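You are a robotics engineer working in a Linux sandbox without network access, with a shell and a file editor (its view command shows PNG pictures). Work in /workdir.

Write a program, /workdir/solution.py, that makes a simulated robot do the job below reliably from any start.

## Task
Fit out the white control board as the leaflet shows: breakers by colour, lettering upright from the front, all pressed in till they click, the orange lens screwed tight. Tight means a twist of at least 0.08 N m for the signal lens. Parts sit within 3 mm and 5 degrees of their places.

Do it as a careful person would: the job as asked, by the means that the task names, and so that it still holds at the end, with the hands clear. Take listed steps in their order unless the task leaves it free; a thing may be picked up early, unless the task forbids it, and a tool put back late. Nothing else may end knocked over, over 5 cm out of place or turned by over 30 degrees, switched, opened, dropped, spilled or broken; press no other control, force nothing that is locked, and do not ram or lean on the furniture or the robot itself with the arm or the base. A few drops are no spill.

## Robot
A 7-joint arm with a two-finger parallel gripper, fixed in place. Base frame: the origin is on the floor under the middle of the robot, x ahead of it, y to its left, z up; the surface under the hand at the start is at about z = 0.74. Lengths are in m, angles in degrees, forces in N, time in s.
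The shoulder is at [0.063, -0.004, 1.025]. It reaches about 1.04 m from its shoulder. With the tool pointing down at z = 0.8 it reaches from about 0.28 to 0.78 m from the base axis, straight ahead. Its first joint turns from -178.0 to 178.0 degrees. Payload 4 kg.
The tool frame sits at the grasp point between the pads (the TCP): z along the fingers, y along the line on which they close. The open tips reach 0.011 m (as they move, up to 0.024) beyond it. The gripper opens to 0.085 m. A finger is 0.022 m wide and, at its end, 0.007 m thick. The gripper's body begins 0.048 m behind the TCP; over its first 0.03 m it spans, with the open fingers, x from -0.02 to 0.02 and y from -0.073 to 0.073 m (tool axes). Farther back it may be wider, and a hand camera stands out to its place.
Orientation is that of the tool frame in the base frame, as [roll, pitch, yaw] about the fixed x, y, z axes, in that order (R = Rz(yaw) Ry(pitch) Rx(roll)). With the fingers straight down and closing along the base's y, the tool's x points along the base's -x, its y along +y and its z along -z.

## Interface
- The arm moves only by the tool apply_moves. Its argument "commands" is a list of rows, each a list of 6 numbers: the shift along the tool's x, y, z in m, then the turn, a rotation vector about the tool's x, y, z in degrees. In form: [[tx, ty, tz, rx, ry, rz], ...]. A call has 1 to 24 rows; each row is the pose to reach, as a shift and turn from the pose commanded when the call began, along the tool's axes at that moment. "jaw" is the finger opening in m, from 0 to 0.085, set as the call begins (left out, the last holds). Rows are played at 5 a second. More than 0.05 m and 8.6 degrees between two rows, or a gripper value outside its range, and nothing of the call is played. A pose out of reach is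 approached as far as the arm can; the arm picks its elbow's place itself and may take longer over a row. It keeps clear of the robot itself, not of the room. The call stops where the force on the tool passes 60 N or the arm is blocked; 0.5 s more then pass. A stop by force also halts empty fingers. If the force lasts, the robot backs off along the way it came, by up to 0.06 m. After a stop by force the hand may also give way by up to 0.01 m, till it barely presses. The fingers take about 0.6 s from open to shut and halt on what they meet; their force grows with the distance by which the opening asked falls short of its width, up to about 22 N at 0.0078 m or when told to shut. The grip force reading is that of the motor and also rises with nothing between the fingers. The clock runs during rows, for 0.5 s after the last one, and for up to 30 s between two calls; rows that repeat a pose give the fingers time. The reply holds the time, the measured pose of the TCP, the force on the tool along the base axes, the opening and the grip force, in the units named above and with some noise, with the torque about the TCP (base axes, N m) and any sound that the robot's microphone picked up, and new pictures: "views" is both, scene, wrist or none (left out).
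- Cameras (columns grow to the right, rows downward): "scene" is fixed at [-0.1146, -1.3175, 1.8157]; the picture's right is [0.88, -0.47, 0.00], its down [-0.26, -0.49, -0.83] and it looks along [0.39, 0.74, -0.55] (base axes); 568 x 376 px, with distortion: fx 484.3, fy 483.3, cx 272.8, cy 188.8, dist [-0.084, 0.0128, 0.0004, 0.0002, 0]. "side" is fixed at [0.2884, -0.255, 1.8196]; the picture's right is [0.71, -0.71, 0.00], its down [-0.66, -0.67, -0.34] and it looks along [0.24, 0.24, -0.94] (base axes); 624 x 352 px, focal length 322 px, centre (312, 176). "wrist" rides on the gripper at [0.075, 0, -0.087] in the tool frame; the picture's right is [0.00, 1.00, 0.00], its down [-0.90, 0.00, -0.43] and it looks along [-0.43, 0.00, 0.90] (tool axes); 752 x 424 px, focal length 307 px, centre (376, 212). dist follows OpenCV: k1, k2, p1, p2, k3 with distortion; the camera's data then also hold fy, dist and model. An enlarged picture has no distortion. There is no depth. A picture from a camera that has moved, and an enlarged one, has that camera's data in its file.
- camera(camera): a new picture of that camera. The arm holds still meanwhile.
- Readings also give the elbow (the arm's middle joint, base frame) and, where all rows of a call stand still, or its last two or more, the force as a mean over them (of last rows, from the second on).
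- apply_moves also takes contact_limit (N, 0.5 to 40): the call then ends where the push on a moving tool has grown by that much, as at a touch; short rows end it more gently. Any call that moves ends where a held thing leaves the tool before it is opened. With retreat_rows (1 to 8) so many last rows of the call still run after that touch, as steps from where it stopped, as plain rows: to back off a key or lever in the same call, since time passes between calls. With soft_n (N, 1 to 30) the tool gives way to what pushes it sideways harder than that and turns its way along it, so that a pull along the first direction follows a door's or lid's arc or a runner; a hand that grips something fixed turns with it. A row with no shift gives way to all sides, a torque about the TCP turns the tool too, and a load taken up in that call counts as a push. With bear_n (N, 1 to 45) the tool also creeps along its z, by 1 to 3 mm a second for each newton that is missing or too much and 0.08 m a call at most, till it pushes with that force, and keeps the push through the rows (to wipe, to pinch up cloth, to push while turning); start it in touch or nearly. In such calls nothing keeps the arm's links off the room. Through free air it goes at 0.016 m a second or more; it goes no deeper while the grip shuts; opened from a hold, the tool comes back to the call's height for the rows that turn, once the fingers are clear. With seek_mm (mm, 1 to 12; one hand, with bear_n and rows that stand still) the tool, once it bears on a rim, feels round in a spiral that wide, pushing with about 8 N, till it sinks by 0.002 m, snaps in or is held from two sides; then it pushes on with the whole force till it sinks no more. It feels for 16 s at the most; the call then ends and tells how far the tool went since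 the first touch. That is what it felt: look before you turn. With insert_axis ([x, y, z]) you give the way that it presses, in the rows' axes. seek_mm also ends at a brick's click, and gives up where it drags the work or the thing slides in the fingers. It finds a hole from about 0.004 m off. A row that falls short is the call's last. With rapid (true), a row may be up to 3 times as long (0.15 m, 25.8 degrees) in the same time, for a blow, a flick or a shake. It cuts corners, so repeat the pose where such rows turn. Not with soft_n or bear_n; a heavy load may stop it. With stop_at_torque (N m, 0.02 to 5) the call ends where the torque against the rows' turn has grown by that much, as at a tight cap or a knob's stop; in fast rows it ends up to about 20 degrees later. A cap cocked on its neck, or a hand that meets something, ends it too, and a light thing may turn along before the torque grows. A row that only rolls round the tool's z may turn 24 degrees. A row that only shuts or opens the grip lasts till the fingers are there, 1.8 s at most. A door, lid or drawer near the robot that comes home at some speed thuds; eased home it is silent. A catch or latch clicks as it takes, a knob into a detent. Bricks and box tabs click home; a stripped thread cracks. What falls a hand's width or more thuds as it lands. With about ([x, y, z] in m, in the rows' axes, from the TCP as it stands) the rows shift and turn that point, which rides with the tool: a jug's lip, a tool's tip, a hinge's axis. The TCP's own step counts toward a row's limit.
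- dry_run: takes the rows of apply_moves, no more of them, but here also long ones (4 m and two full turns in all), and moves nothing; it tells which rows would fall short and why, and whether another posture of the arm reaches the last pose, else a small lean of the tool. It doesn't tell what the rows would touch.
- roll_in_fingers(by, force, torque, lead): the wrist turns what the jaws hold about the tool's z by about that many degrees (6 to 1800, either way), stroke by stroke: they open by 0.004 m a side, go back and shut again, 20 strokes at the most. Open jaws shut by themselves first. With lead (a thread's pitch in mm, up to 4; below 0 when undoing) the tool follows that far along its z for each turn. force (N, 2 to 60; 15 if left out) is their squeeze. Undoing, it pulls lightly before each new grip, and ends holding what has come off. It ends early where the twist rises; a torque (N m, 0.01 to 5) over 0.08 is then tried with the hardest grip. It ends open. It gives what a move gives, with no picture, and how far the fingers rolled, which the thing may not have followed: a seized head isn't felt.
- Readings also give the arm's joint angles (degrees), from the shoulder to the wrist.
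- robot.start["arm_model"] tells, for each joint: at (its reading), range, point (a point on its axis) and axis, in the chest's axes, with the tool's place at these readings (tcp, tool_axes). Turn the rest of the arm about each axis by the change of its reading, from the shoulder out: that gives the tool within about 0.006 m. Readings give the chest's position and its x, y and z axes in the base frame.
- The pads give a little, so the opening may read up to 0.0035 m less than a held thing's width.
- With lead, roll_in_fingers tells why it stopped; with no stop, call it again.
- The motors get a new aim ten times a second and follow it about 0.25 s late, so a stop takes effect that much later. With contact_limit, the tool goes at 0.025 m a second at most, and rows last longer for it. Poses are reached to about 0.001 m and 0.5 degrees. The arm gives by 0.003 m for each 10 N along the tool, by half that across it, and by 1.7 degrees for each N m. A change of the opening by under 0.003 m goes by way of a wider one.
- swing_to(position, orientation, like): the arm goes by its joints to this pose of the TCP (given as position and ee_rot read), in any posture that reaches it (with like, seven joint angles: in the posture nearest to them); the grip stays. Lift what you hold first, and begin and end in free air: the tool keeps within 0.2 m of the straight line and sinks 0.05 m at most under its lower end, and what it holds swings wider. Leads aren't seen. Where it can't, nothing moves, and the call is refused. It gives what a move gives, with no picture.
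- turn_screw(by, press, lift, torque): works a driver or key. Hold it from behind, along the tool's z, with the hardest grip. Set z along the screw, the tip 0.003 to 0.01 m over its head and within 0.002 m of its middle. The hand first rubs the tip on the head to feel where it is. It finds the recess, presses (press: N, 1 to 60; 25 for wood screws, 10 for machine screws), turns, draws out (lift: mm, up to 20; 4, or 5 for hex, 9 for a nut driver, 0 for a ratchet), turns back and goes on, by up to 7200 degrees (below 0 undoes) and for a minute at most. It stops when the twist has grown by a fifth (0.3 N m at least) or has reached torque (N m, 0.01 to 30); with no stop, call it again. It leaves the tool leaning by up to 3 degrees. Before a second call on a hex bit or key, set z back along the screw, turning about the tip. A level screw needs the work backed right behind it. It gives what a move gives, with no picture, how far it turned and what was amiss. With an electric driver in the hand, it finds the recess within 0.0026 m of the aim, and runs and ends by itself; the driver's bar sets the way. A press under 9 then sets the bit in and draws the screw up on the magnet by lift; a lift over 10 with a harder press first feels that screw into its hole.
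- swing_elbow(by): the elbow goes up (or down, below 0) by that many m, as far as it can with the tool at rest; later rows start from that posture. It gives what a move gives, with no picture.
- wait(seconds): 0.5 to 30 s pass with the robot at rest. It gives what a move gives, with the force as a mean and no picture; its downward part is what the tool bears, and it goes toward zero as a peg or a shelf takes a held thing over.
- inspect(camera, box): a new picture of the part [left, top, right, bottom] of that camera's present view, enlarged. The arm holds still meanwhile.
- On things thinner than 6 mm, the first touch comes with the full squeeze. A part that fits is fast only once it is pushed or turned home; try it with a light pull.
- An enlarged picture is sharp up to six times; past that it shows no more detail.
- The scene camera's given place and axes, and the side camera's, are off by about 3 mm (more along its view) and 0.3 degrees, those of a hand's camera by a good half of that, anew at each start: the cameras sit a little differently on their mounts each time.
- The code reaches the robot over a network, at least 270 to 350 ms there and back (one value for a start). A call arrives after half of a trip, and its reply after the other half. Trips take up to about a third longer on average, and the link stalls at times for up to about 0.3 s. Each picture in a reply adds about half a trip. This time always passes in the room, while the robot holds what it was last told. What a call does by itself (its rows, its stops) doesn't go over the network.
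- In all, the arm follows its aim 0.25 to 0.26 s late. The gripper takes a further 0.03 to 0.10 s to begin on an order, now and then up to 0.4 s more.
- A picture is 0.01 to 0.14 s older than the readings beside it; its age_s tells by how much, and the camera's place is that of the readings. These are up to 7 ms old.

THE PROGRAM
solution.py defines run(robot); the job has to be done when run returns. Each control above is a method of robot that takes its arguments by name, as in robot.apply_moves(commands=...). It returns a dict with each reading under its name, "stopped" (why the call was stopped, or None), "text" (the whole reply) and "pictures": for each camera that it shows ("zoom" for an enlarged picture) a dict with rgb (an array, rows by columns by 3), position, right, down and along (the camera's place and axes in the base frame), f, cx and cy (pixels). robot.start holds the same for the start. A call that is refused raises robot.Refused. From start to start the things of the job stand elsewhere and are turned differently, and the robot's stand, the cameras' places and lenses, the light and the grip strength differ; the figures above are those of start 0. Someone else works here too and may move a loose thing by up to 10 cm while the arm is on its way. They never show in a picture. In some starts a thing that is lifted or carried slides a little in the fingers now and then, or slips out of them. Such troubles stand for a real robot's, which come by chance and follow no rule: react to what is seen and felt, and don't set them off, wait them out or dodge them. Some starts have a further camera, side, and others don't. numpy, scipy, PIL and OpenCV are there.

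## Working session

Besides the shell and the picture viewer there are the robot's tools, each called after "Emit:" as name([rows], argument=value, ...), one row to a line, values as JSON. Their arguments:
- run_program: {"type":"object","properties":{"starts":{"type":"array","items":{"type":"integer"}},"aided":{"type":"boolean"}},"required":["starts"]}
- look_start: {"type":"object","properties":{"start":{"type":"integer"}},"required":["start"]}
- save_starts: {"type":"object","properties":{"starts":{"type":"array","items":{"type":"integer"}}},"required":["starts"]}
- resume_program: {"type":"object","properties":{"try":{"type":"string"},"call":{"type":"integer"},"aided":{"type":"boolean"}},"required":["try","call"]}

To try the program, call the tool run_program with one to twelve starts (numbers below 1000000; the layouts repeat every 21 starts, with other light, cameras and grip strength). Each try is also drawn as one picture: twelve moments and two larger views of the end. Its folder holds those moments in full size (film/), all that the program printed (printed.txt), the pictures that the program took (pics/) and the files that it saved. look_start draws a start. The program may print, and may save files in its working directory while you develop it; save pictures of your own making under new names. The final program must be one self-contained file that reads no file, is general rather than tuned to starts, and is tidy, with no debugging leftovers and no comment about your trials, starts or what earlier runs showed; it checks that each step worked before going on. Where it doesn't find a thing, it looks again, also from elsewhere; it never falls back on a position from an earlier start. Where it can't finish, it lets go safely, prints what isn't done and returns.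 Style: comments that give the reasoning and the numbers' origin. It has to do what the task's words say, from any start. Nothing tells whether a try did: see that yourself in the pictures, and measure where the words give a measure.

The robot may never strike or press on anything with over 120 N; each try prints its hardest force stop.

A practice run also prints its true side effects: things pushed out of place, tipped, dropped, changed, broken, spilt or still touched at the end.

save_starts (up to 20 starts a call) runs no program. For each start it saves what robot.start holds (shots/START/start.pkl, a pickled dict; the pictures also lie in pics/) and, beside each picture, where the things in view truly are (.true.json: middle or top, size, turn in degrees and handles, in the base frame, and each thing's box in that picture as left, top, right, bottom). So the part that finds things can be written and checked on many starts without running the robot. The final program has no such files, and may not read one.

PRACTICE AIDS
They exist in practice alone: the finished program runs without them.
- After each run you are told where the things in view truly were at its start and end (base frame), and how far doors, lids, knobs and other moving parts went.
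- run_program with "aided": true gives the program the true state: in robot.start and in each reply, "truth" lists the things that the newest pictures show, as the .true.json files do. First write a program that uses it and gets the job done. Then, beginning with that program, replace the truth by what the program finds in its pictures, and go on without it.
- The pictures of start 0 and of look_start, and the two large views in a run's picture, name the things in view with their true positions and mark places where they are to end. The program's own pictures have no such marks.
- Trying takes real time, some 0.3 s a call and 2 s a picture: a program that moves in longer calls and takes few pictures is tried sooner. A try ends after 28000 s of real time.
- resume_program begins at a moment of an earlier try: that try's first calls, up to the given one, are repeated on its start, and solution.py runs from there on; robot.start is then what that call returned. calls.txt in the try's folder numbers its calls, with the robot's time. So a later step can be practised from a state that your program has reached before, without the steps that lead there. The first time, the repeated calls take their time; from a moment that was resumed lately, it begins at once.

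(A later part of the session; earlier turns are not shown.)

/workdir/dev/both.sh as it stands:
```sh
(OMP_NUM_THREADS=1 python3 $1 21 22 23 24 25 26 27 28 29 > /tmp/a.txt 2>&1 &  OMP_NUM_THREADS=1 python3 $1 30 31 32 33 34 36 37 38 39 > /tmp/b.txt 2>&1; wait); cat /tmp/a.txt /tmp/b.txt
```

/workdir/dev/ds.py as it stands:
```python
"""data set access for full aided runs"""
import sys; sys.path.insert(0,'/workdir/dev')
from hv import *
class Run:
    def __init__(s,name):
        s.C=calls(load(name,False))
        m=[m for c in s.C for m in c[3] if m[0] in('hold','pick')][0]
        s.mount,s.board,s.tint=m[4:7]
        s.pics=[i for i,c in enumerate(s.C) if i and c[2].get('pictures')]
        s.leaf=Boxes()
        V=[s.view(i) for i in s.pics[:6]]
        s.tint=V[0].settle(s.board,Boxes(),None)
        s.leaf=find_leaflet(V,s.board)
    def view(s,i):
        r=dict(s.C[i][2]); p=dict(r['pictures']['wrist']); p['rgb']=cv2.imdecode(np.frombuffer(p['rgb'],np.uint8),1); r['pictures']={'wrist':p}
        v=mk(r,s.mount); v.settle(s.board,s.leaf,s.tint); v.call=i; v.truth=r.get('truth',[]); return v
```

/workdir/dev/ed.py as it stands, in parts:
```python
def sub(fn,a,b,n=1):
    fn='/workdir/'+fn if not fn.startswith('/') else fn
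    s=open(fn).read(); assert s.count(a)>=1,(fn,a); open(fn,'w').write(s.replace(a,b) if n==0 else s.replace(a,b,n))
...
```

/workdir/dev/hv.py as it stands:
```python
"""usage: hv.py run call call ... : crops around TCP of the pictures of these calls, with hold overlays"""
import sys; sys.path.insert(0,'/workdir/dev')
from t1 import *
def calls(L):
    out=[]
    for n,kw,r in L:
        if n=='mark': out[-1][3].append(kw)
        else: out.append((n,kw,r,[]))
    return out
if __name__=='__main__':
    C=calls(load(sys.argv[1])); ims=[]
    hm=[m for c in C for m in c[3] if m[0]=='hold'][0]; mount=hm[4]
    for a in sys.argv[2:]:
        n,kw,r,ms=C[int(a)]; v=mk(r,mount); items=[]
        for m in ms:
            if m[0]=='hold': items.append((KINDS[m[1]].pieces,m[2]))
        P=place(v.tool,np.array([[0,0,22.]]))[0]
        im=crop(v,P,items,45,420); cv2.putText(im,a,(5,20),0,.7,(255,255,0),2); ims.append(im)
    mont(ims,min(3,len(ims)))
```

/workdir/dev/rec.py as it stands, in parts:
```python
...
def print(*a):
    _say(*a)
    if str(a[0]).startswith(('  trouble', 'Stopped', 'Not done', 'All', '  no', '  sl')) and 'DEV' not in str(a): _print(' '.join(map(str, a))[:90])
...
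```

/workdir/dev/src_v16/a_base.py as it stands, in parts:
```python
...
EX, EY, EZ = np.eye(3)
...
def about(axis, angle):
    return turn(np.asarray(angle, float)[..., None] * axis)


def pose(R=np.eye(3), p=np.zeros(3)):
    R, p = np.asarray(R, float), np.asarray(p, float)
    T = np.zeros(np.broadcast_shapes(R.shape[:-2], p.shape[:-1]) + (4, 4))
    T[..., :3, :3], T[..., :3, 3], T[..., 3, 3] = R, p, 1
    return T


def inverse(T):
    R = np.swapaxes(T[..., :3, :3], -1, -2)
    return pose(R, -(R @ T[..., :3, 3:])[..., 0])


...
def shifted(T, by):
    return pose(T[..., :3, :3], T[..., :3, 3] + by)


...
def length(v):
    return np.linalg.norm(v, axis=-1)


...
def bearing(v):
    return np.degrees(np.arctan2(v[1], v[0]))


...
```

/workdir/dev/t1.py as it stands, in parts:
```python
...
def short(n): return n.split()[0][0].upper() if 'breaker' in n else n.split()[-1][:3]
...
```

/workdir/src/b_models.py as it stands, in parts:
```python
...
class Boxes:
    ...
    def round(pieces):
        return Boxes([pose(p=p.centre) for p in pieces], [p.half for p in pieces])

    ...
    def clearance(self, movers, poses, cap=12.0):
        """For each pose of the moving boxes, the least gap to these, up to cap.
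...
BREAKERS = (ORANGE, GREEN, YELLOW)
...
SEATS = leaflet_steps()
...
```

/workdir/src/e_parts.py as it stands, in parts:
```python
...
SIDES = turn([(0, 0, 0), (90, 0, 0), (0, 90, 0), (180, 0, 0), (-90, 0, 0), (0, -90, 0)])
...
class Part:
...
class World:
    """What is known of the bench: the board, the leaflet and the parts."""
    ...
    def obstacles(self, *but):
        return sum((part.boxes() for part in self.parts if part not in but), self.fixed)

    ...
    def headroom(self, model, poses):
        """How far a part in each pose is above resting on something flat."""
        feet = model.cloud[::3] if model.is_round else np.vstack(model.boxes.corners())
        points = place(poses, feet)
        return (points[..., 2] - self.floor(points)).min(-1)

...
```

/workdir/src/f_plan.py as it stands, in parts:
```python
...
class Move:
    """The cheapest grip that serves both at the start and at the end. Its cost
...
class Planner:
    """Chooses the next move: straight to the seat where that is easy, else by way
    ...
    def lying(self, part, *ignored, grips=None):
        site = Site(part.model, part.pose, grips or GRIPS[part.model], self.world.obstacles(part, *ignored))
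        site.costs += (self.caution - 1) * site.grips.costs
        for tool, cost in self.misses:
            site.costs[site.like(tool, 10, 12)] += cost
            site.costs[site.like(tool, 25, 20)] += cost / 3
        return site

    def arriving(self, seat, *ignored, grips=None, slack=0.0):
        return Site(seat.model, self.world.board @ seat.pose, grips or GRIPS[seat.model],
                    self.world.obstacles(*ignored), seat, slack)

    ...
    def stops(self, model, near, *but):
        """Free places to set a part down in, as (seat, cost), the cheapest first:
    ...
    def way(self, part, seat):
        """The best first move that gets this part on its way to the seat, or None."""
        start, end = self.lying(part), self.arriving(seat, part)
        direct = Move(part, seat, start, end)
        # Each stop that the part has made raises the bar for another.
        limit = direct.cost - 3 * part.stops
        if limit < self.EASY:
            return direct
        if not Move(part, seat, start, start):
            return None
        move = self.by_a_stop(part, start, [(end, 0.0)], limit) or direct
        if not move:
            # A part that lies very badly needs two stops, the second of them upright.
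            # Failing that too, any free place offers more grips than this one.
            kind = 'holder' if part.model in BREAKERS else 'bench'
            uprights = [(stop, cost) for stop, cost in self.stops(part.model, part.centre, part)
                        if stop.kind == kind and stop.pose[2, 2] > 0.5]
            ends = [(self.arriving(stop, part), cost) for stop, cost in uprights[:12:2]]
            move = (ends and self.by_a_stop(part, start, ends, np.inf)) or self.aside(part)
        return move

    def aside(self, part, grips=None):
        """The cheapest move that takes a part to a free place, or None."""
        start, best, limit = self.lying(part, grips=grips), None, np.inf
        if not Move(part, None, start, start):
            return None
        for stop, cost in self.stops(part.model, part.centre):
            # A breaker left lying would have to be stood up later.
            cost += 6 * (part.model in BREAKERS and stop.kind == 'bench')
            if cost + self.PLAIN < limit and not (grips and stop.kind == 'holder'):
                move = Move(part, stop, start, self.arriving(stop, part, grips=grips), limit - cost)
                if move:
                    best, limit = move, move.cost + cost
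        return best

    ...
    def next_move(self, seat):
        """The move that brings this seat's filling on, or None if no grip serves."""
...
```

```bash
cd /workdir; cp -r src dev/src_v17; cd dev; time bash both.sh t14.py | cut -c1-330
```

```text
21 0: total 3.3
22 1: com c10.8 w56/70 r0 lean 0>7 g0.9 (2.7s) | con->bench c10.4 w70/84 r0 lean 38>38 g2.9 (0.9s) | O c13.4 w30/44 r0 lean 38>53 g5.1 (2.2s) | total 8.0
23 2: reg->bench c12.2 w44/58 r0 lean 44>60 g2.6 (2.5s) | total 5.7
24 3: G->holder c8.7 w30/44 r0 lean 8>45 g3.5 (0.6s) | total 3.8
25 4: O->bench c18.3 w30/44 r0 lean 0>0 g2.2 (2.0s) | O c11.9 w30/44 r0 lean 60>30 g4.9 (0.0s) | total 4.8
26 5: O c15.8 w30/44 r0 lean 30>60 g5.1 (1.8s) | Y->bench c18.1 w30/44 r0 lean 0>0 g2.2 (3.7s) | Y->holder c16.3 w30/44 r0 lean 60>30 g4.9 (2.0s) | total 10.4
27 6: reg->bench c10.5 w44/58 r0 lean 23>45 g2.9 (1.1s) | con c9.6 w34/48 r0 lean 45>45 g3.8 (0.7s) | O->bench c20.3 w34/48 r0 lean 0>0 g3.1 (2.5s) | O c11.9 w30/44 r0 lean 60>30 g4.9 (0.0s) | G->holder c8.0 w30/44 r0 lean 19>38 g2.3 (0.5s) | total 7.2
28 7: reg c8.4 w32/46 r0 lean 30>45 g3.2 (0.1s) | rad->bench c19.9 w70/84 r7 lean 51>60 g2.8 (1.9s) | con c7.7 w34/48 r0 lean 37>38 g2.8 (0.1s) | O c16.0 w30/44 r0 lean 30>60 g5.1 (1.8s) | total 6.5
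29 8: con->bench c10.1 w70/84 r180 lean 31>38 g2.6 (0.9s) | Y->bench c18.6 w30/44 r0 lean 8>7 g2.6 (3.6s) | Y->holder c15.8 w30/44 r0 lean 60>30 g4.9 (2.3s) | Y->holder c16.4 w30/44 r0 lean 60>30 g4.9 (2.0s) | total 11.3
30 9: rad->bench c10.0 w70/84 r0 lean 30>30 g2.5 (1.6s) | con c9.0 w34/48 r0 lean 30>30 g4.7 (0.8s) | O c13.2 w30/44 r0 lean 45>45 g5.6 (2.1s) | total 6.9
31 10: con c9.3 w34/48 r0 lean 40>45 g3.8 (0.8s) | total 3.6
32 11: con c7.7 w34/48 r0 lean 38>37 g2.8 (0.1s) | total 3.0
33 12: O->bench c19.7 w30/44 r0 lean 8>15 g2.8 (1.4s) | O c12.0 w30/44 r0 lean 60>30 g4.9 (0.0s) | total 4.0
34 13: com->bench c14.7 w56/70 r9 lean 17>15 g0.8 (1.5s) | Y->bench c21.0 w34/48 r0 lean 0>0 g4.8 (3.8s) | Y->holder c15.6 w30/44 r0 lean 60>30 g4.9 (3.1s) | total 11.5
36 15: reg->bench c14.6 w32/46 r0 lean 53>53 g3.5 (1.6s) | O c7.2 w30/44 r0 lean 25>30 g2.7 (0.3s) | total 4.4
37 16: com->bench c15.6 w56/84 r0 lean 30>30 g8.8 (1.4s) | Y->bench c18.2 w30/44 r0 lean 0>0 g2.2 (3.8s) | Y->holder c16.2 w30/44 r0 lean 60>30 g4.9 (2.1s) | total 10.3
38 17: total 2.8
39 18: reg->bench c8.8 w44/58 r0 lean 22>22 g2.4 (0.6s) | O c13.0 w30/44 r0 lean 53>37 g5.6 (1.7s) | total 5.0
real	1m2.599s
user	1m53.081s
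sys	0m0.873s
```

```bash
cd /workdir/dev; cat r1.py | head -40; time bash both.sh r1.py | cut -c1-250 | tail -30
```

```text
"""offline: do routes exist for all planned moves (parts jittered)?"""
from t14 import *
class FA: pass
def why(h,goal):
    path=within_reach(line(h.arm.aim,goal,wrist_joints(h.arm.aim)[1])); b,r,d=wrist_joints(path)
    return 'bend %.0f roll %.0f droop %.0f'%(b.max(),np.abs(r).max(),d.min())
bad=tot=0
for s in map(int,sys.argv[1:]):
  for caution in (1,1.8):
    W=cached(s); a=FA(); a.opening=85; a.aim=pose(tool_down(-180),(480,0,1120)); h=Hand(a,W,None,None); P=h.planner; P.caution=caution
    def go(goal,jaw,tag):
        global bad,tot
        goal=within_reach(goal); tot+=1
        if not reachable(goal,8): print(s,tag,'goal unreachable',np.round(wrist_joints(goal))); bad+=1
        elif not h.route(goal,jaw):
            w=why(h,goal); ahead=unit(a.aim[:3,3]*[1,1,0]); a.aim=pose(tool_down(np.degrees(np.arctan2(ahead[1],ahead[0]))-180),480*ahead+SAFE_HEIGHT*EZ)
            ok=bool(h.route(goal,jaw)); print(s,caution,tag,w,'goal',np.round(wrist_joints(goal)),'unwound',ok,why(h,goal)); bad+=1
        a.aim=goal
    for seat in SEATS:
        for k in range(4):
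            m=P.next_move(seat); go(m.tool@pose(p=-STAND_OFF*EZ),85,'to '+short(m.part.model.name))
            a.aim=m.tool; a.opening=m.width; h.part,h.grip,h.width,h.skew=m.part,m.grip,m.width,m.skew; W.parts.remove(m.part)
            home=h.home(m.seat); go(shifted(home,(25 if m.seat.kind=='bench' else m.seat.rim-m.seat.foot+HOVER)*EZ),0,'with '+short(m.part.model.name))
            h.part=None; W.parts.append(m.part); a.aim=within_reach(shifted(home,45*EZ))
            m.part.pose=W.board@m.seat.pose; m.part.stops+=1
            if m.seat is seat: m.part.seat=seat; break
print(bad,'of',tot)
0 of 632
0 of 616
real	2m13.080s
user	3m59.115s
sys	0m1.207s
```

```bash
cd /workdir; sed -n 1,140p src/b_models.py
```

```text
# ------------------------------------------------------------------ models

# How each surface looks once the picture is balanced so that the grey table
# reads (1, 1, 1): its red, green and blue when lit from above, the spread of
# its hue, and the least and most brightness that shade and gloss give it.
PALETTE = {
    'table': ((1.00, 1.00, 1.00), 0.016, 0.58, 1.25),
    'wood': ((1.36, 1.13, 0.80), 0.022, 0.55, 1.25),
    'white': ((1.70, 1.67, 1.61), 0.020, 0.62, 1.25),
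    'label': ((1.65, 1.57, 1.41), 0.022, 0.62, 1.25),
    'black': ((0.45, 0.44, 0.44), 0.030, 0.30, 1.50),
    'grey': ((1.03, 1.04, 1.10), 0.018, 0.40, 1.35),
    'metal': ((1.00, 1.00, 1.02), 0.045, 0.30, 2.40),
    'fins': ((1.00, 1.00, 1.00), 0.028, 0.80, 2.00),
    'red': ((1.32, 0.42, 0.46), 0.060, 0.50, 1.50),
    'shaded white': ((0.76, 0.72, 0.67), 0.030, 0.60, 2.60),
    'shaded fins': ((0.60, 0.58, 0.56), 0.030, 0.70, 3.00),
    'shaded red': ((0.56, 0.17, 0.17), 0.060, 0.60, 3.50),
    'orange': ((1.81, 0.91, 0.39), 0.030, 0.22, 1.40),
    'amber': ((1.80, 1.00, 0.20), 0.035, 0.22, 1.45),
    'yellow': ((1.80, 1.51, 0.35), 0.030, 0.22, 1.40),
    'green': ((0.54, 1.26, 0.66), 0.035, 0.18, 1.45),
    'blue': ((0.47, 0.64, 1.45), 0.040, 0.25, 1.50),
    'purple': ((0.80, 0.68, 1.22), 0.028, 0.25, 1.50),
}
COLOUR = {name: index for index, name in enumerate(PALETTE)}
# Ports, fins and dots face up as a rule; on a part that has fallen over they are in shade.
IN_SHADE = np.array([COLOUR.get('shaded ' + name, index) for name, index in COLOUR.items()])
CORNERS = np.array(list(itertools.product((-1.0, 1.0), repeat=3)))
# Lines of sight from all round, some 10 degrees apart.
SIGHT_LINES = unit(np.array([d for d in itertools.product(range(-4, 5), repeat=3) if np.abs(d).max() == 4]))


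class Piece:
    """A convex piece of one colour, given by points on its hull.
    A trim piece (port, fin, dot) sits on its part's top face."""

    def __init__(self, colour, cloud, trim=False):
        self.colour, self.cloud, self.trim = COLOUR[colour], np.array(cloud, float), trim
        low, high = self.cloud.min(0), self.cloud.max(0)
        self.centre, self.half = (low + high) / 2, (high - low) / 2
        # Trim counts for more: it alone tells a part's front from its back.
        self.sharp, self.weight = True, 4 if trim else 1


def block(colour, centre, size, radius=0.0, trim=False):
    """A box with its edges rounded."""
    inner = CORNERS * (np.array(size) / 2 - radius)
    if radius:
        octant = unit(np.array(list(itertools.product((0.0, 1.0), repeat=3))[1:]))
        inner = (inner[:, None] + radius * CORNERS[:, None] * octant).reshape(-1, 3)
    return Piece(colour, inner + centre, trim)


def round_piece(colour, x, y, profile, sides=24, trim=False):
    """An upright solid of revolution from (radius, height) pairs."""
    angles = np.arange(sides) * 2 * np.pi / sides
    return Piece(colour, [(x + r * np.cos(a), y + r * np.sin(a), z)
                          for r, z in profile for a in angles], trim)


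class Boxes:
    """Oriented boxes: what can be bumped into, and what hides things."""

    def __init__(self, poses=(), halves=()):
        self.poses = np.reshape(poses, (-1, 4, 4))
        self.halves = np.reshape(halves, (-1, 3))

    @staticmethod
    def round(pieces):
        return Boxes([pose(p=p.centre) for p in pieces], [p.half for p in pieces])

    def __add__(self, other):
        return Boxes(np.r_[self.poses, other.poses], np.r_[self.halves, other.halves])

    def at(self, T):
        return Boxes(T @ self.poses, self.halves)

    def corners(self):
        return place(self.poses, CORNERS * self.halves[:, None])

    def near(self, point, radius):
        local = place(inverse(self.poses), point[None])[:, 0]
        keep = length(np.maximum(np.abs(local) - self.halves, 0)) < radius
        return Boxes(self.poses[keep], self.halves[keep])

    def hide(self, eye, points, shrink):
        """Which points lie behind one of the boxes, each a little shrunk."""
        into = inverse(self.poses)
        start = place(into, eye[None])
        ray = place(into, points) - start
        ray[ray == 0] = 1e-9
        half = np.maximum(self.halves - shrink, 0)[:, None]
        a, b = (-half - start) / ray, (half - start) / ray
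        enter, leave = np.minimum(a, b).max(-1), np.maximum(a, b).min(-1)
        return ((enter < leave) & (enter < 1) & (leave > 0)).any(0)

    def clearance(self, movers, poses, cap=12.0):
        """For each pose of the moving boxes, the least gap to these, up to cap.
        The gap between two boxes is taken along their best separating axis."""
        moved = poses[:, None] @ movers.poses
        extent = (np.abs(moved[..., :3, :3]) @ movers.halves[..., None])[..., 0]
        own_extent = (np.abs(self.poses[:, :3, :3]) @ self.halves[..., None])[..., 0]
        apart = np.abs(moved[:, :, None, :3, 3] - self.poses[:, :3, 3]) - extent[:, :, None] - own_extent
        which, mover, own = np.nonzero(apart.max(-1) < cap)
        relative = inverse(self.poses)[own] @ moved[which, mover]
        theirs = np.swapaxes(relative[:, :3, :3], 1, 2)
        ours = np.broadcast_to(np.eye(3), theirs.shape)
        across = np.cross(ours[:, :, None], theirs[:, None]).reshape(-1, 9, 3)
        axes = np.concatenate([ours, theirs, np.where(length(across)[..., None] > 0.05, unit(across), EZ)], 1)
        gaps = (np.abs(axes @ relative[:, :3, 3:]) - np.abs(axes) @ self.halves[own][..., None]
                - np.abs(axes @ relative[:, :3, :3]) @ movers.halves[mover][..., None])
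        least = np.full(len(poses), cap)
        np.minimum.at(least, which, gaps[..., 0].max(1))
        return least


class Model:
    """A kind of part. Its origin is the middle of the body; z is up and x runs
    along the lettering. Sizes were measured in close pictures."""

    def __init__(self, name, pieces, key, twins):
        self.name, self.pieces, self.key = name, pieces, COLOUR[key]
        self.half = pieces[0].half
        self.boxes = Boxes.round([p for p in pieces if not p.trim])
        self.cloud = np.vstack([p.cloud for p in pieces])
        self.foot, self.top = self.cloud[:, 2].min(), self.cloud[:, 2].max()
        # Turns about z that leave the part looking the same.
        self.twins = pose(about(EZ, np.arange(twins) * 360 / twins))
        self.is_round = twins > 2
        self.spread_spots()
        # A breaker's blade and body hide one another; the other parts are convex.
        self.in_sight = np.ones((len(SIGHT_LINES), len(self.spots)), np.float32)
        if len(self.boxes.poses) > 1:
            self.in_sight -= [self.boxes.hide(200 * eye, self.spots, 0.3) for eye in SIGHT_LINES]

    def spread_spots(self):
        """Spots all over the surface, each with its normal, colour and weight."""
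```

```bash
cd /workdir/dev; cat > t17.py <<'EOF'
"""planner: boxes in every side, at random places; simulate the moves till seated (verbose)"""
from ds import *
from collections import Counter
res=Counter()
R=Run(sys.argv[1]); ks=eval(sys.argv[3]); sides=eval(sys.argv[4])
for seed in eval(sys.argv[2]):
    rng=np.random.default_rng(seed)
    for k in ks:
        seat=SEATS[k]; m=seat.model
        for si in sides:
            if si>=(4 if len(m.twins)>1 else 6) or (m.is_round and si==2): continue
            side=SIDES[si]
            W=World(R.board,R.leaf)
            for q in SEATS[:k]:
                p=Part(q.model,R.board@q.pose,[]); p.seat=q; W.parts.append(p)
            while True:
                xy=rng.uniform([-260,-380],[150,380]); T=R.board@pose(about(EZ,rng.uniform(0,360))@side,[*xy,50])
                T=shifted(T,-W.headroom(m,T)*EZ)
                if W.obstacles().clearance(m.boxes,shifted(T,2.5*EZ)[None])[0]>1: break
            part=Part(m,T,[]); W.parts.append(part); P=Planner(W); t0=time.time(); log=[]
            for n in range(6):
                mv=P.next_move(seat)
                if not mv: log.append('NONE'); break
                part.pose=R.board@mv.seat.pose; part.stops+=1
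                log.append('%s/up%s/d%.0f/c%.0f'%(mv.seat.kind,'xyz'[np.abs(part.pose[2,:3]).argmax()]+'+-'[int(part.pose[2,:3].sum()<0)],length(part.pose[:2,3]),mv.own_cost))
                if mv.seat is seat: break
            ok=bool(mv) and mv.seat is seat
            res[(short(m.name),si,len(log) if ok else 'X')]+=1
            if not ok or len(log)>3 or time.time()-t0>25: print(seed,short(m.name),si,xy.round(),'d%.0f'%length(T[:2,3]),' '.join(log),'%.0fs'%(time.time()-t0),flush=True)
print(sorted(res.items(),key=str))
EOF
time (OMP_NUM_THREADS=1 python3 t17.py 43 'range(4)' '[0]' '[1,2,3,4,5]' > /tmp/a.txt 2>&1 & OMP_NUM_THREADS=1 python3 t17.py 46 'range(4,8)' '[0]' '[1,2,3,4,5]' > /tmp/b.txt 2>&1; wait); cat /tmp/a.txt /tmp/b.txt
```

```text
0 com 4 [-188.  276.] d546 bench/upy-/d535/c3 bench/upy-/d572/c3 bench/upy-/d535/c3 bench/upy-/d572/c3 bench/upy-/d535/c3 bench/upy-/d572/c3 30s
1 com 4 [-145.  -11.] d538 bench/upy-/d529/c3 bench/upx+/d491/c10 bench/upz+/d529/c7 frame/upz+/d810/c11 13s
[(('com', 1, 3), 4), (('com', 2, 2), 3), (('com', 2, 3), 1), (('com', 3, 3), 4), (('com', 4, 'X'), 1), (('com', 4, 3), 2), (('com', 4, 4), 1), (('com', 5, 3), 4)]
5 com 1 [ 70. 234.] d666 bench/upy+/d641/c3 bench/upy+/d609/c3 bench/upy+/d641/c3 bench/upy+/d609/c3 bench/upy+/d641/c3 bench/upy+/d609/c3 34s
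5 com 3 [ 86. -82.] d688 bench/upz-/d452/c2 bench/upx+/d452/c6 bench/upz+/d452/c6 frame/upz+/d707/c1 9s
6 com 1 [-106.  370.] d550 bench/upy+/d641/c3 bench/upy+/d609/c3 bench/upy+/d641/c3 bench/upy+/d609/c3 bench/upy+/d641/c3 bench/upy+/d609/c3 30s
[(('com', 1, 'X'), 2), (('com', 1, 3), 2), (('com', 2, 2), 1), (('com', 2, 3), 3), (('com', 3, 3), 3), (('com', 3, 4), 1), (('com', 4, 3), 4), (('com', 5, 2), 3), (('com', 5, 3), 1)]
real	3m8.952s
user	5m50.180s
sys	0m0.442s
```

```bash
cd /workdir/dev; cat > t18.py <<'EOF'
from ds import *
R=Run('46'); rng=np.random.default_rng(5); seat=SEATS[0]; m=seat.model; side=SIDES[1]
W=World(R.board,R.leaf)
while True:
    xy=rng.uniform([-260,-380],[150,380]); T=R.board@pose(about(EZ,rng.uniform(0,360))@side,[*xy,50])
    T=shifted(T,-W.headroom(m,T)*EZ)
    if W.obstacles().clearance(m.boxes,shifted(T,2.5*EZ)[None])[0]>1: break
part=Part(m,T,[]); W.parts.append(part); P=Planner(W)
print(m.half, np.round(T,2))
start=P.lying(part)
st=P.stops(m,part.centre,part)
ups=[(s,c) for s,c in st if s.pose[2,2]>.5]
print([(np.round(s.pose[:2,3]),round(c,1)) for s,c in ups[::12]])
ends=[P.arriving(s,part) for s,c in ups[:12:2]]
for s,c in st:
    if abs(s.pose[2,0])>.5 and length(s.pose[:2,3]-ups[0][0].pose[:2,3])<30:
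        mv=Move(part,s,start,P.arriving(s,part))
        again=P.lying(Part(m,W.board@s.pose,[]),part)
        print(np.round(s.pose[2,:3]),round(bearing(s.pose[:3,2])),'%.1f'%mv.cost,['%.1f'%Move(part,s,again,e).cost for e in ends])
EOF
python3 t18.py
```

```text
[42. 28. 12.] [[ -1.     0.    -0.1  650.06]
 [ -0.1    0.     1.   143.96]
 [  0.     1.    -0.   778.94]
 [  0.     0.     0.     1.  ]]
[(array([ 50., 240.]), np.float64(0.1)), (array([ 10., 240.]), np.float64(0.2)), (array([ 10., 290.]), np.float64(0.2))]
[-1.  0.  0.] 0 inf ['inf', 'inf', 'inf', 'inf', 'inf', 'inf']
[-1.  0.  0.] 30 inf ['inf', 'inf', 'inf', 'inf', 'inf', 'inf']
[-1.  0.  0.] 60 inf ['inf', 'inf', '18.2', 'inf', 'inf', '12.5']
[-1.  0.  0.] 90 inf ['inf', 'inf', '6.7', 'inf', '16.5', '6.7']
[-1.  0.  0.] 120 inf ['inf', '6.2', '5.8', 'inf', '7.5', '5.8']
[-1.  0.  0.] 150 inf ['inf', 'inf', '9.0', 'inf', 'inf', '7.3']
[-1.  0.  0.] 180 inf ['inf', 'inf', 'inf', 'inf', 'inf', 'inf']
[-1.  0.  0.] -150 inf ['inf', 'inf', 'inf', 'inf', 'inf', 'inf']
[-1.  0.  0.] -120 inf ['inf', 'inf', '8.9', 'inf', 'inf', '7.3']
[-1.  0.  0.] -90 inf ['inf', '6.2', '5.7', 'inf', '7.5', '5.8']
[-1.  0.  0.] -60 inf ['inf', 'inf', '6.7', 'inf', '16.6', '6.7']
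[-1.  0.  0.] -30 inf ['inf', 'inf', '18.6', 'inf', 'inf', '12.6']
[1. 0. 0.] 180 inf ['inf', 'inf', 'inf', 'inf', 'inf', 'inf']
[1. 0. 0.] -150 inf ['inf', 'inf', 'inf', 'inf', 'inf', 'inf']
[1. 0. 0.] -120 inf ['inf', 'inf', '7.3', 'inf', 'inf', '8.9']
[1. 0. 0.] -90 inf ['inf', '7.5', '5.8', 'inf', '6.2', '5.7']
[1. 0. 0.] -60 inf ['inf', '16.6', '6.7', 'inf', 'inf', '6.7']
[1. 0. 0.] -30 inf ['inf', 'inf', '12.6', 'inf', 'inf', '18.6']
[1. 0. 0.] 0 inf ['inf', 'inf', 'inf', 'inf', 'inf', 'inf']
[1. 0. 0.] 30 inf ['inf', 'inf', 'inf', 'inf', 'inf', 'inf']
[1. 0. 0.] 60 inf ['inf', 'inf', '12.5', 'inf', 'inf', '18.2']
[1. 0. 0.] 90 inf ['inf', '16.5', '6.7', 'inf', 'inf', '6.7']
[1. 0. 0.] 120 inf ['inf', '7.5', '5.8', 'inf', '6.2', '5.8']
[1. 0. 0.] 150 inf ['inf', 'inf', '7.3', 'inf', 'inf', '9.0']
```

```bash
cd /workdir/dev; cat ed.py; python3 - <<'EOF'
from ed import *
sub(F,'''            # Failing that too, any free place offers more grips than this one.
''','''            # Failing that too, a free place and a quarter turn bring other grips into reach.
''')
sub(F,'''or self.aside(part)
        return move

    def aside(self, part, grips=None):''','''or self.aside(part, turning=True)
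        return move

    def aside(self, part, grips=None, turning=False):''')
sub(F,'''            cost += 6 * (part.model in BREAKERS and stop.kind == 'bench')
''','''            cost += 6 * (part.model in BREAKERS and stop.kind == 'bench')
            cosines = np.diag(inverse(part.pose) @ self.world.board @ stop.pose)
            cost += 6 * (turning and np.abs(cosines).min() > 0.4)
''')
EOF
time (OMP_NUM_THREADS=1 python3 t17.py 43 'range(4)' '[0]' '[1,4]' > /tmp/a.txt 2>&1 & OMP_NUM_THREADS=1 python3 t17.py 46 'range(4,8)' '[0]' '[1,2,3]' > /tmp/b.txt 2>&1; wait); cat /tmp/a.txt /tmp/b.txt
```

```text
def sub(fn,a,b,n=1):
    fn='/workdir/'+fn if not fn.startswith('/') else fn
    s=open(fn).read(); assert s.count(a)>=1,(fn,a); open(fn,'w').write(s.replace(a,b) if n==0 else s.replace(a,b,n))
A,B,C,D,E,F,G,H=['src/'+n for n in ('a_base.py','b_models.py','c_sight.py','d_board.py','e_parts.py','f_plan.py','g_hand.py','h_job.py')]
[(('com', 1, 3), 4), (('com', 4, 3), 4)]
5 com 1 [ 70. 234.] d666 bench/upy+/d641/c3 bench/upx+/d641/c8 bench/upz+/d641/c8 frame/upz+/d707/c1 13s
5 com 3 [ 86. -82.] d688 bench/upz-/d452/c1 bench/upx-/d452/c6 bench/upz+/d452/c6 frame/upz+/d707/c1 11s
6 com 1 [-106.  370.] d550 bench/upy+/d641/c3 bench/upx+/d641/c8 bench/upz+/d641/c8 frame/upz+/d707/c1 12s
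[(('com', 1, 3), 2), (('com', 1, 4), 2), (('com', 2, 2), 1), (('com', 2, 3), 3), (('com', 3, 3), 3), (('com', 3, 4), 1)]
real	1m31.892s
user	2m43.283s
sys	0m0.297s
```

```bash
cd /workdir; cat src/a_base.py
```

```text
"""Fit out the control board as its leaflet shows.

The hand camera finds the board and the loose parts by fitting models of them
to its pictures. Each part is then gripped, measured again in the fingers, set
into its place and pressed till it clicks; the lens is screwed on instead.

Lengths are in mm and angles in degrees; only the Arm class talks metres.
A pose is a 4 x 4 matrix, and most helpers also take a stack of them.
"""
import itertools

import cv2
import numpy as np
from scipy.spatial.transform import Rotation

EX, EY, EZ = np.eye(3)


class Trouble(Exception):
    """A step did not work; the message says what was seen or felt."""


# ---------------------------------------------------------------- geometry

def turn(vector):
    """Rotation matrix of a rotation vector in degrees."""
    vector = np.array(vector, float)
    flat = Rotation.from_rotvec(vector.reshape(-1, 3), degrees=True)
    return flat.as_matrix().reshape(vector.shape[:-1] + (3, 3))


def turn_vector(R):
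    return Rotation.from_matrix(np.array(R)).as_rotvec(degrees=True)


def about(axis, angle):
    return turn(np.asarray(angle, float)[..., None] * axis)


def pose(R=np.eye(3), p=np.zeros(3)):
    R, p = np.asarray(R, float), np.asarray(p, float)
    T = np.zeros(np.broadcast_shapes(R.shape[:-2], p.shape[:-1]) + (4, 4))
    T[..., :3, :3], T[..., :3, 3], T[..., 3, 3] = R, p, 1
    return T


def inverse(T):
    R = np.swapaxes(T[..., :3, :3], -1, -2)
    return pose(R, -(R @ T[..., :3, 3:])[..., 0])


def place(T, points):
    """Points of a frame, seen from outside it."""
    return points @ np.swapaxes(T[..., :3, :3], -1, -2) + T[..., None, :3, 3]


def shifted(T, by):
    return pose(T[..., :3, :3], T[..., :3, 3] + by)


def turned(T, R, pivot):
    """T turned by R (outer axes) about a point."""
    arm = (T[..., :3, 3] - pivot)[..., None]
    return pose(R @ T[..., :3, :3], pivot + (R @ arm)[..., 0])


def length(v):
    return np.linalg.norm(v, axis=-1)


def unit(v):
    return v / np.maximum(length(v), 1e-9)[..., None]


def angle_between(a, b):
    return np.degrees(np.arctan2(length(np.cross(a, b)), np.sum(a * b, -1)))


def swing(a, b):
    """Rotation vector of the shortest turn from direction a to direction b."""
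    return unit(np.cross(a, b)) * angle_between(a, b)[..., None]


def difference(A, B):
    """How far two poses are apart, in mm and in degrees."""
    return (length(A[:3, 3] - B[:3, 3]),
            length(turn_vector(A[:3, :3].T @ B[:3, :3])))


def wrap(angle):
    return (angle + 180) % 360 - 180


def bearing(v):
    return np.degrees(np.arctan2(v[1], v[0]))


def nudged(T, step):
    """T shifted, and turned about its own origin, both along the outer axes."""
    return pose(turn(step[3:]) @ T[:3, :3], T[:3, 3] + step[:3])


def nearest_on(path, T):
    """The pose on a path of rows that lies nearest to T."""
    starts, legs = path[:-1, :3, 3], np.diff(path[:, :3, 3], axis=0)
    t = np.clip(np.sum((T[:3, 3] - starts) * legs, 1) / (length(legs) ** 2 + 1e-9), 0, 1)
    points = starts + legs * t[:, None]
    row = length(points - T[:3, 3]).argmin()
    return pose(path[row + 1, :3, :3], points[row])


# --------------------------------------------------------------------- arm

# Link lengths as the arm model at the start gives them.
SHOULDER = np.array([60.0, 0.0, 1025.0])
UPPER_ARM, FOREARM, WRIST_TO_TCP = 420.8, 314.3, 309.5
# The stated 0.78 m with the tool down puts the wrist 725 mm from the shoulder;
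# a little is kept in hand for corrections.
REACH = 717.0
# Joints 6 and 7 end at 117 and 175 degrees.
BEND_LIMIT, ROLL_LIMIT = 108.0, 165.0
# A wrist that comes straight or bends upward may flip over, and is then stuck.
LEAST_DROOP = 12.0
TOOL_DOWN = np.diag([-1.0, 1.0, -1.0])
# The leaflet, the tallest thing, ends at z = 1010, and a swing may sink by 50 mm.
SAFE_HEIGHT = 1120.0
# Just under the 50 mm and 8.6 degrees that a row may take.
ROW_MM, ROW_DEG, ROWS_A_CALL = 47.0, 8.2, 24


def tool_down(yaw, pitch=0.0):
    """Fingers down; a positive pitch tips them away from the camera's side."""
    return about(EZ, yaw) @ about(EY, -pitch) @ TOOL_DOWN


def wrist_of(T):
    return T[..., :3, 3] - WRIST_TO_TCP * T[..., :3, 2] - SHOULDER


def wrist_joints(T):
    """Joints 6 and 7 for a tool pose, with the elbow straight up, and the part
    of that bend which is downward rather than to the side."""
    wrist = wrist_of(T)
    span = np.clip(length(wrist), 200, UPPER_ARM + FOREARM - 0.1)
    ahead = unit(wrist)
    up = unit(EZ - ahead * ahead[..., 2:])
    along = (span ** 2 + UPPER_ARM ** 2 - FOREARM ** 2) / (2 * span)
    rise = np.sqrt(UPPER_ARM ** 2 - along ** 2)
    forearm = unit(ahead * (span - along)[..., None] - up * rise[..., None])
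    hinge = np.cross(T[..., :3, 2], forearm)
    roll = np.arctan2(-np.sum(hinge * T[..., :3, 0], -1),
                      np.sum(hinge * T[..., :3, 1], -1))
    bend = angle_between(forearm, T[..., :3, 2])
    return bend, np.degrees(roll), bend * np.sum(unit(hinge) * np.cross(ahead, up), -1)


def reachable(T, slack=0.0):
    bend, roll, droop = wrist_joints(T)
    return ((length(wrist_of(T)) <= REACH + slack) & (np.abs(roll) <= ROLL_LIMIT + slack)
            & (bend <= BEND_LIMIT + slack) & (droop >= LEAST_DROOP - slack))


def within_reach(T):
    """T drawn towards the shoulder, at its height, till the arm reaches it."""
    wrist = wrist_of(T)
    room = np.sqrt(np.maximum(REACH ** 2 - wrist[..., 2] ** 2, 0))
    level = wrist * [1, 1, 0]
    return shifted(T, -unit(level) * np.maximum(length(level) - room, 0)[..., None])


def lean_and_yaw(T):
    lean = swing(-EZ, T[:3, 2])
    upright = turn(-lean) @ T[:3, :3] @ TOOL_DOWN
    return lean, bearing(upright[:, 0])


def line(A, B, roll=None, step=ROW_MM):
    """Row poses from A to B. Given joint 7 at A, the hand yaws the way round
    that keeps that joint furthest from its ends; otherwise the short way."""
    (lean_a, yaw_a), (lean_b, yaw_b) = lean_and_yaw(A), lean_and_yaw(B)
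    shift, tip = B[:3, 3] - A[:3, 3], lean_b - lean_a
    short = wrap(yaw_b - yaw_a)

    def rows(yaw):
        # Lean and yaw partly add up, by the sine of half the lean.
        mix = np.sin(np.radians(max(length(lean_a), length(lean_b))) / 2)
        sweep = np.sqrt(tip @ tip + yaw ** 2 + 2 * mix * length(tip) * abs(yaw))
        count = int(np.ceil(max(length(shift) / step, sweep / ROW_DEG, 1e-6)))
        t = np.arange(1, count + 1) / count
        R = turn(lean_a + tip * t[:, None]) @ about(EZ, yaw_a + yaw * t) @ TOOL_DOWN
        return pose(R, A[:3, 3] + shift * t[:, None])

    if roll is None:
        return rows(short)
    ways = [rows(short), rows(short - np.copysign(360, short))]
    return min(ways, key=lambda way: abs(roll_after(way, roll)))


def roll_after(path, roll):
    """Joint 7 at the end of a path that begins with it at roll."""
    return np.unwrap(np.r_[roll, wrist_joints(path)[1]], period=360)[-1]


class Arm:
    """The robot's calls, in mm and in base-frame poses.

    Rows count from the commanded pose, which no reading gives, so it is carried
    along here as the aim."""

    def __init__(self, robot):
        self.robot = robot
        self.sounds = []
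        self.note(robot.start)
        self.aim = self.pose

    def note(self, reply):
        self.reply = reply
        R = Rotation.from_euler('xyz', reply['ee_rot'], degrees=True).as_matrix()
        self.pose = pose(R, 1000 * np.array(reply['position']))
        self.opening = 1000 * reply['opening']
        self.force = np.array(reply.get('mean force', reply['force']))
        self.roll = reply['joint angles'][6]
        self.stopped = reply.get('stopped') or next((key for key in reply if 'out of reach' in key), None)
        if reply.get('heard'):
            self.sounds.append(str(reply['heard']))

    def heard(self, sound):
        return any(sound in entry for entry in self.sounds)

    def play(self, path, hold=0, jaw=None, picture=False, **options):
        """Play poses as rows. Returns why the robot stopped early, or None."""
        path = list(path) + [path[-1]] * hold
        if jaw is not None:
            options['jaw'] = float(np.clip(jaw, 0, 85)) / 1000
        while path:
            chunk, path = np.array(path[:ROWS_A_CALL]), path[ROWS_A_CALL:]
            steps = inverse(self.aim) @ chunk
            rows = np.c_[steps[:, :3, 3] / 1000, turn_vector(steps[:, :3, :3])]
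            views = 'wrist' if picture and not path else 'none'
            self.note(self.robot.apply_moves(commands=rows.tolist(), views=views, **options))
            if self.stopped:
                on_line = "on the row's line" in self.stopped
                self.aim = nearest_on(np.r_[self.aim[None], chunk], self.pose) if on_line else self.pose
                break
            self.aim = chunk[-1]
        return self.stopped

    def move(self, goal, step=ROW_MM, **options):
        return self.play(line(self.aim, goal, step=step), **options)

    def shift(self, by, **options):
        return self.move(shifted(self.aim, by), **options)

    def set_jaw(self, opening):
        return self.play([self.aim], jaw=opening)

    def take_bearing(self):
        """Friction leaves the tool up to 1.5 mm off the commanded pose, by much the
        same as long as it keeps its direction. Counting the next rows from where it
        truly is takes that error out."""
        self.aim = self.pose

    def swing_to(self, goal):
        """Go by the joints, into the elbow-up posture that the plans assume."""
        bend, roll, _ = wrist_joints(goal)
        self.note(self.robot.swing_to(
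            position=(goal[:3, 3] / 1000).tolist(),
            orientation=Rotation.from_matrix(goal[:3, :3]).as_euler('xyz', degrees=True).tolist(),
            like=[float(bearing(wrist_of(goal))), 20, 0, 70, 0, float(bend), float(roll)]))
        self.aim = self.pose

    def twisted(self):
        """How far joint 7 is from where the plans assume it. The elbow drifts sideways
        as the hand turns and takes that joint along; a flipped wrist adds a half turn."""
        return abs(wrap(self.roll - wrist_joints(self.pose)[1]))

    def raise_elbow(self):
        if self.twisted() > 15:
            self.note(self.robot.swing_elbow(by=0.3))
            self.aim = self.pose

    def unwind(self):
        """Rise over everything and swing into a plain posture there."""
        self.move(within_reach(shifted(self.aim, max(SAFE_HEIGHT - self.aim[2, 3], 0) * EZ)))
        ahead = unit(self.pose[:3, 3] * [1, 1, 0])
        self.swing_to(pose(tool_down(bearing(-ahead)), 480 * ahead + SAFE_HEIGHT * EZ))
```

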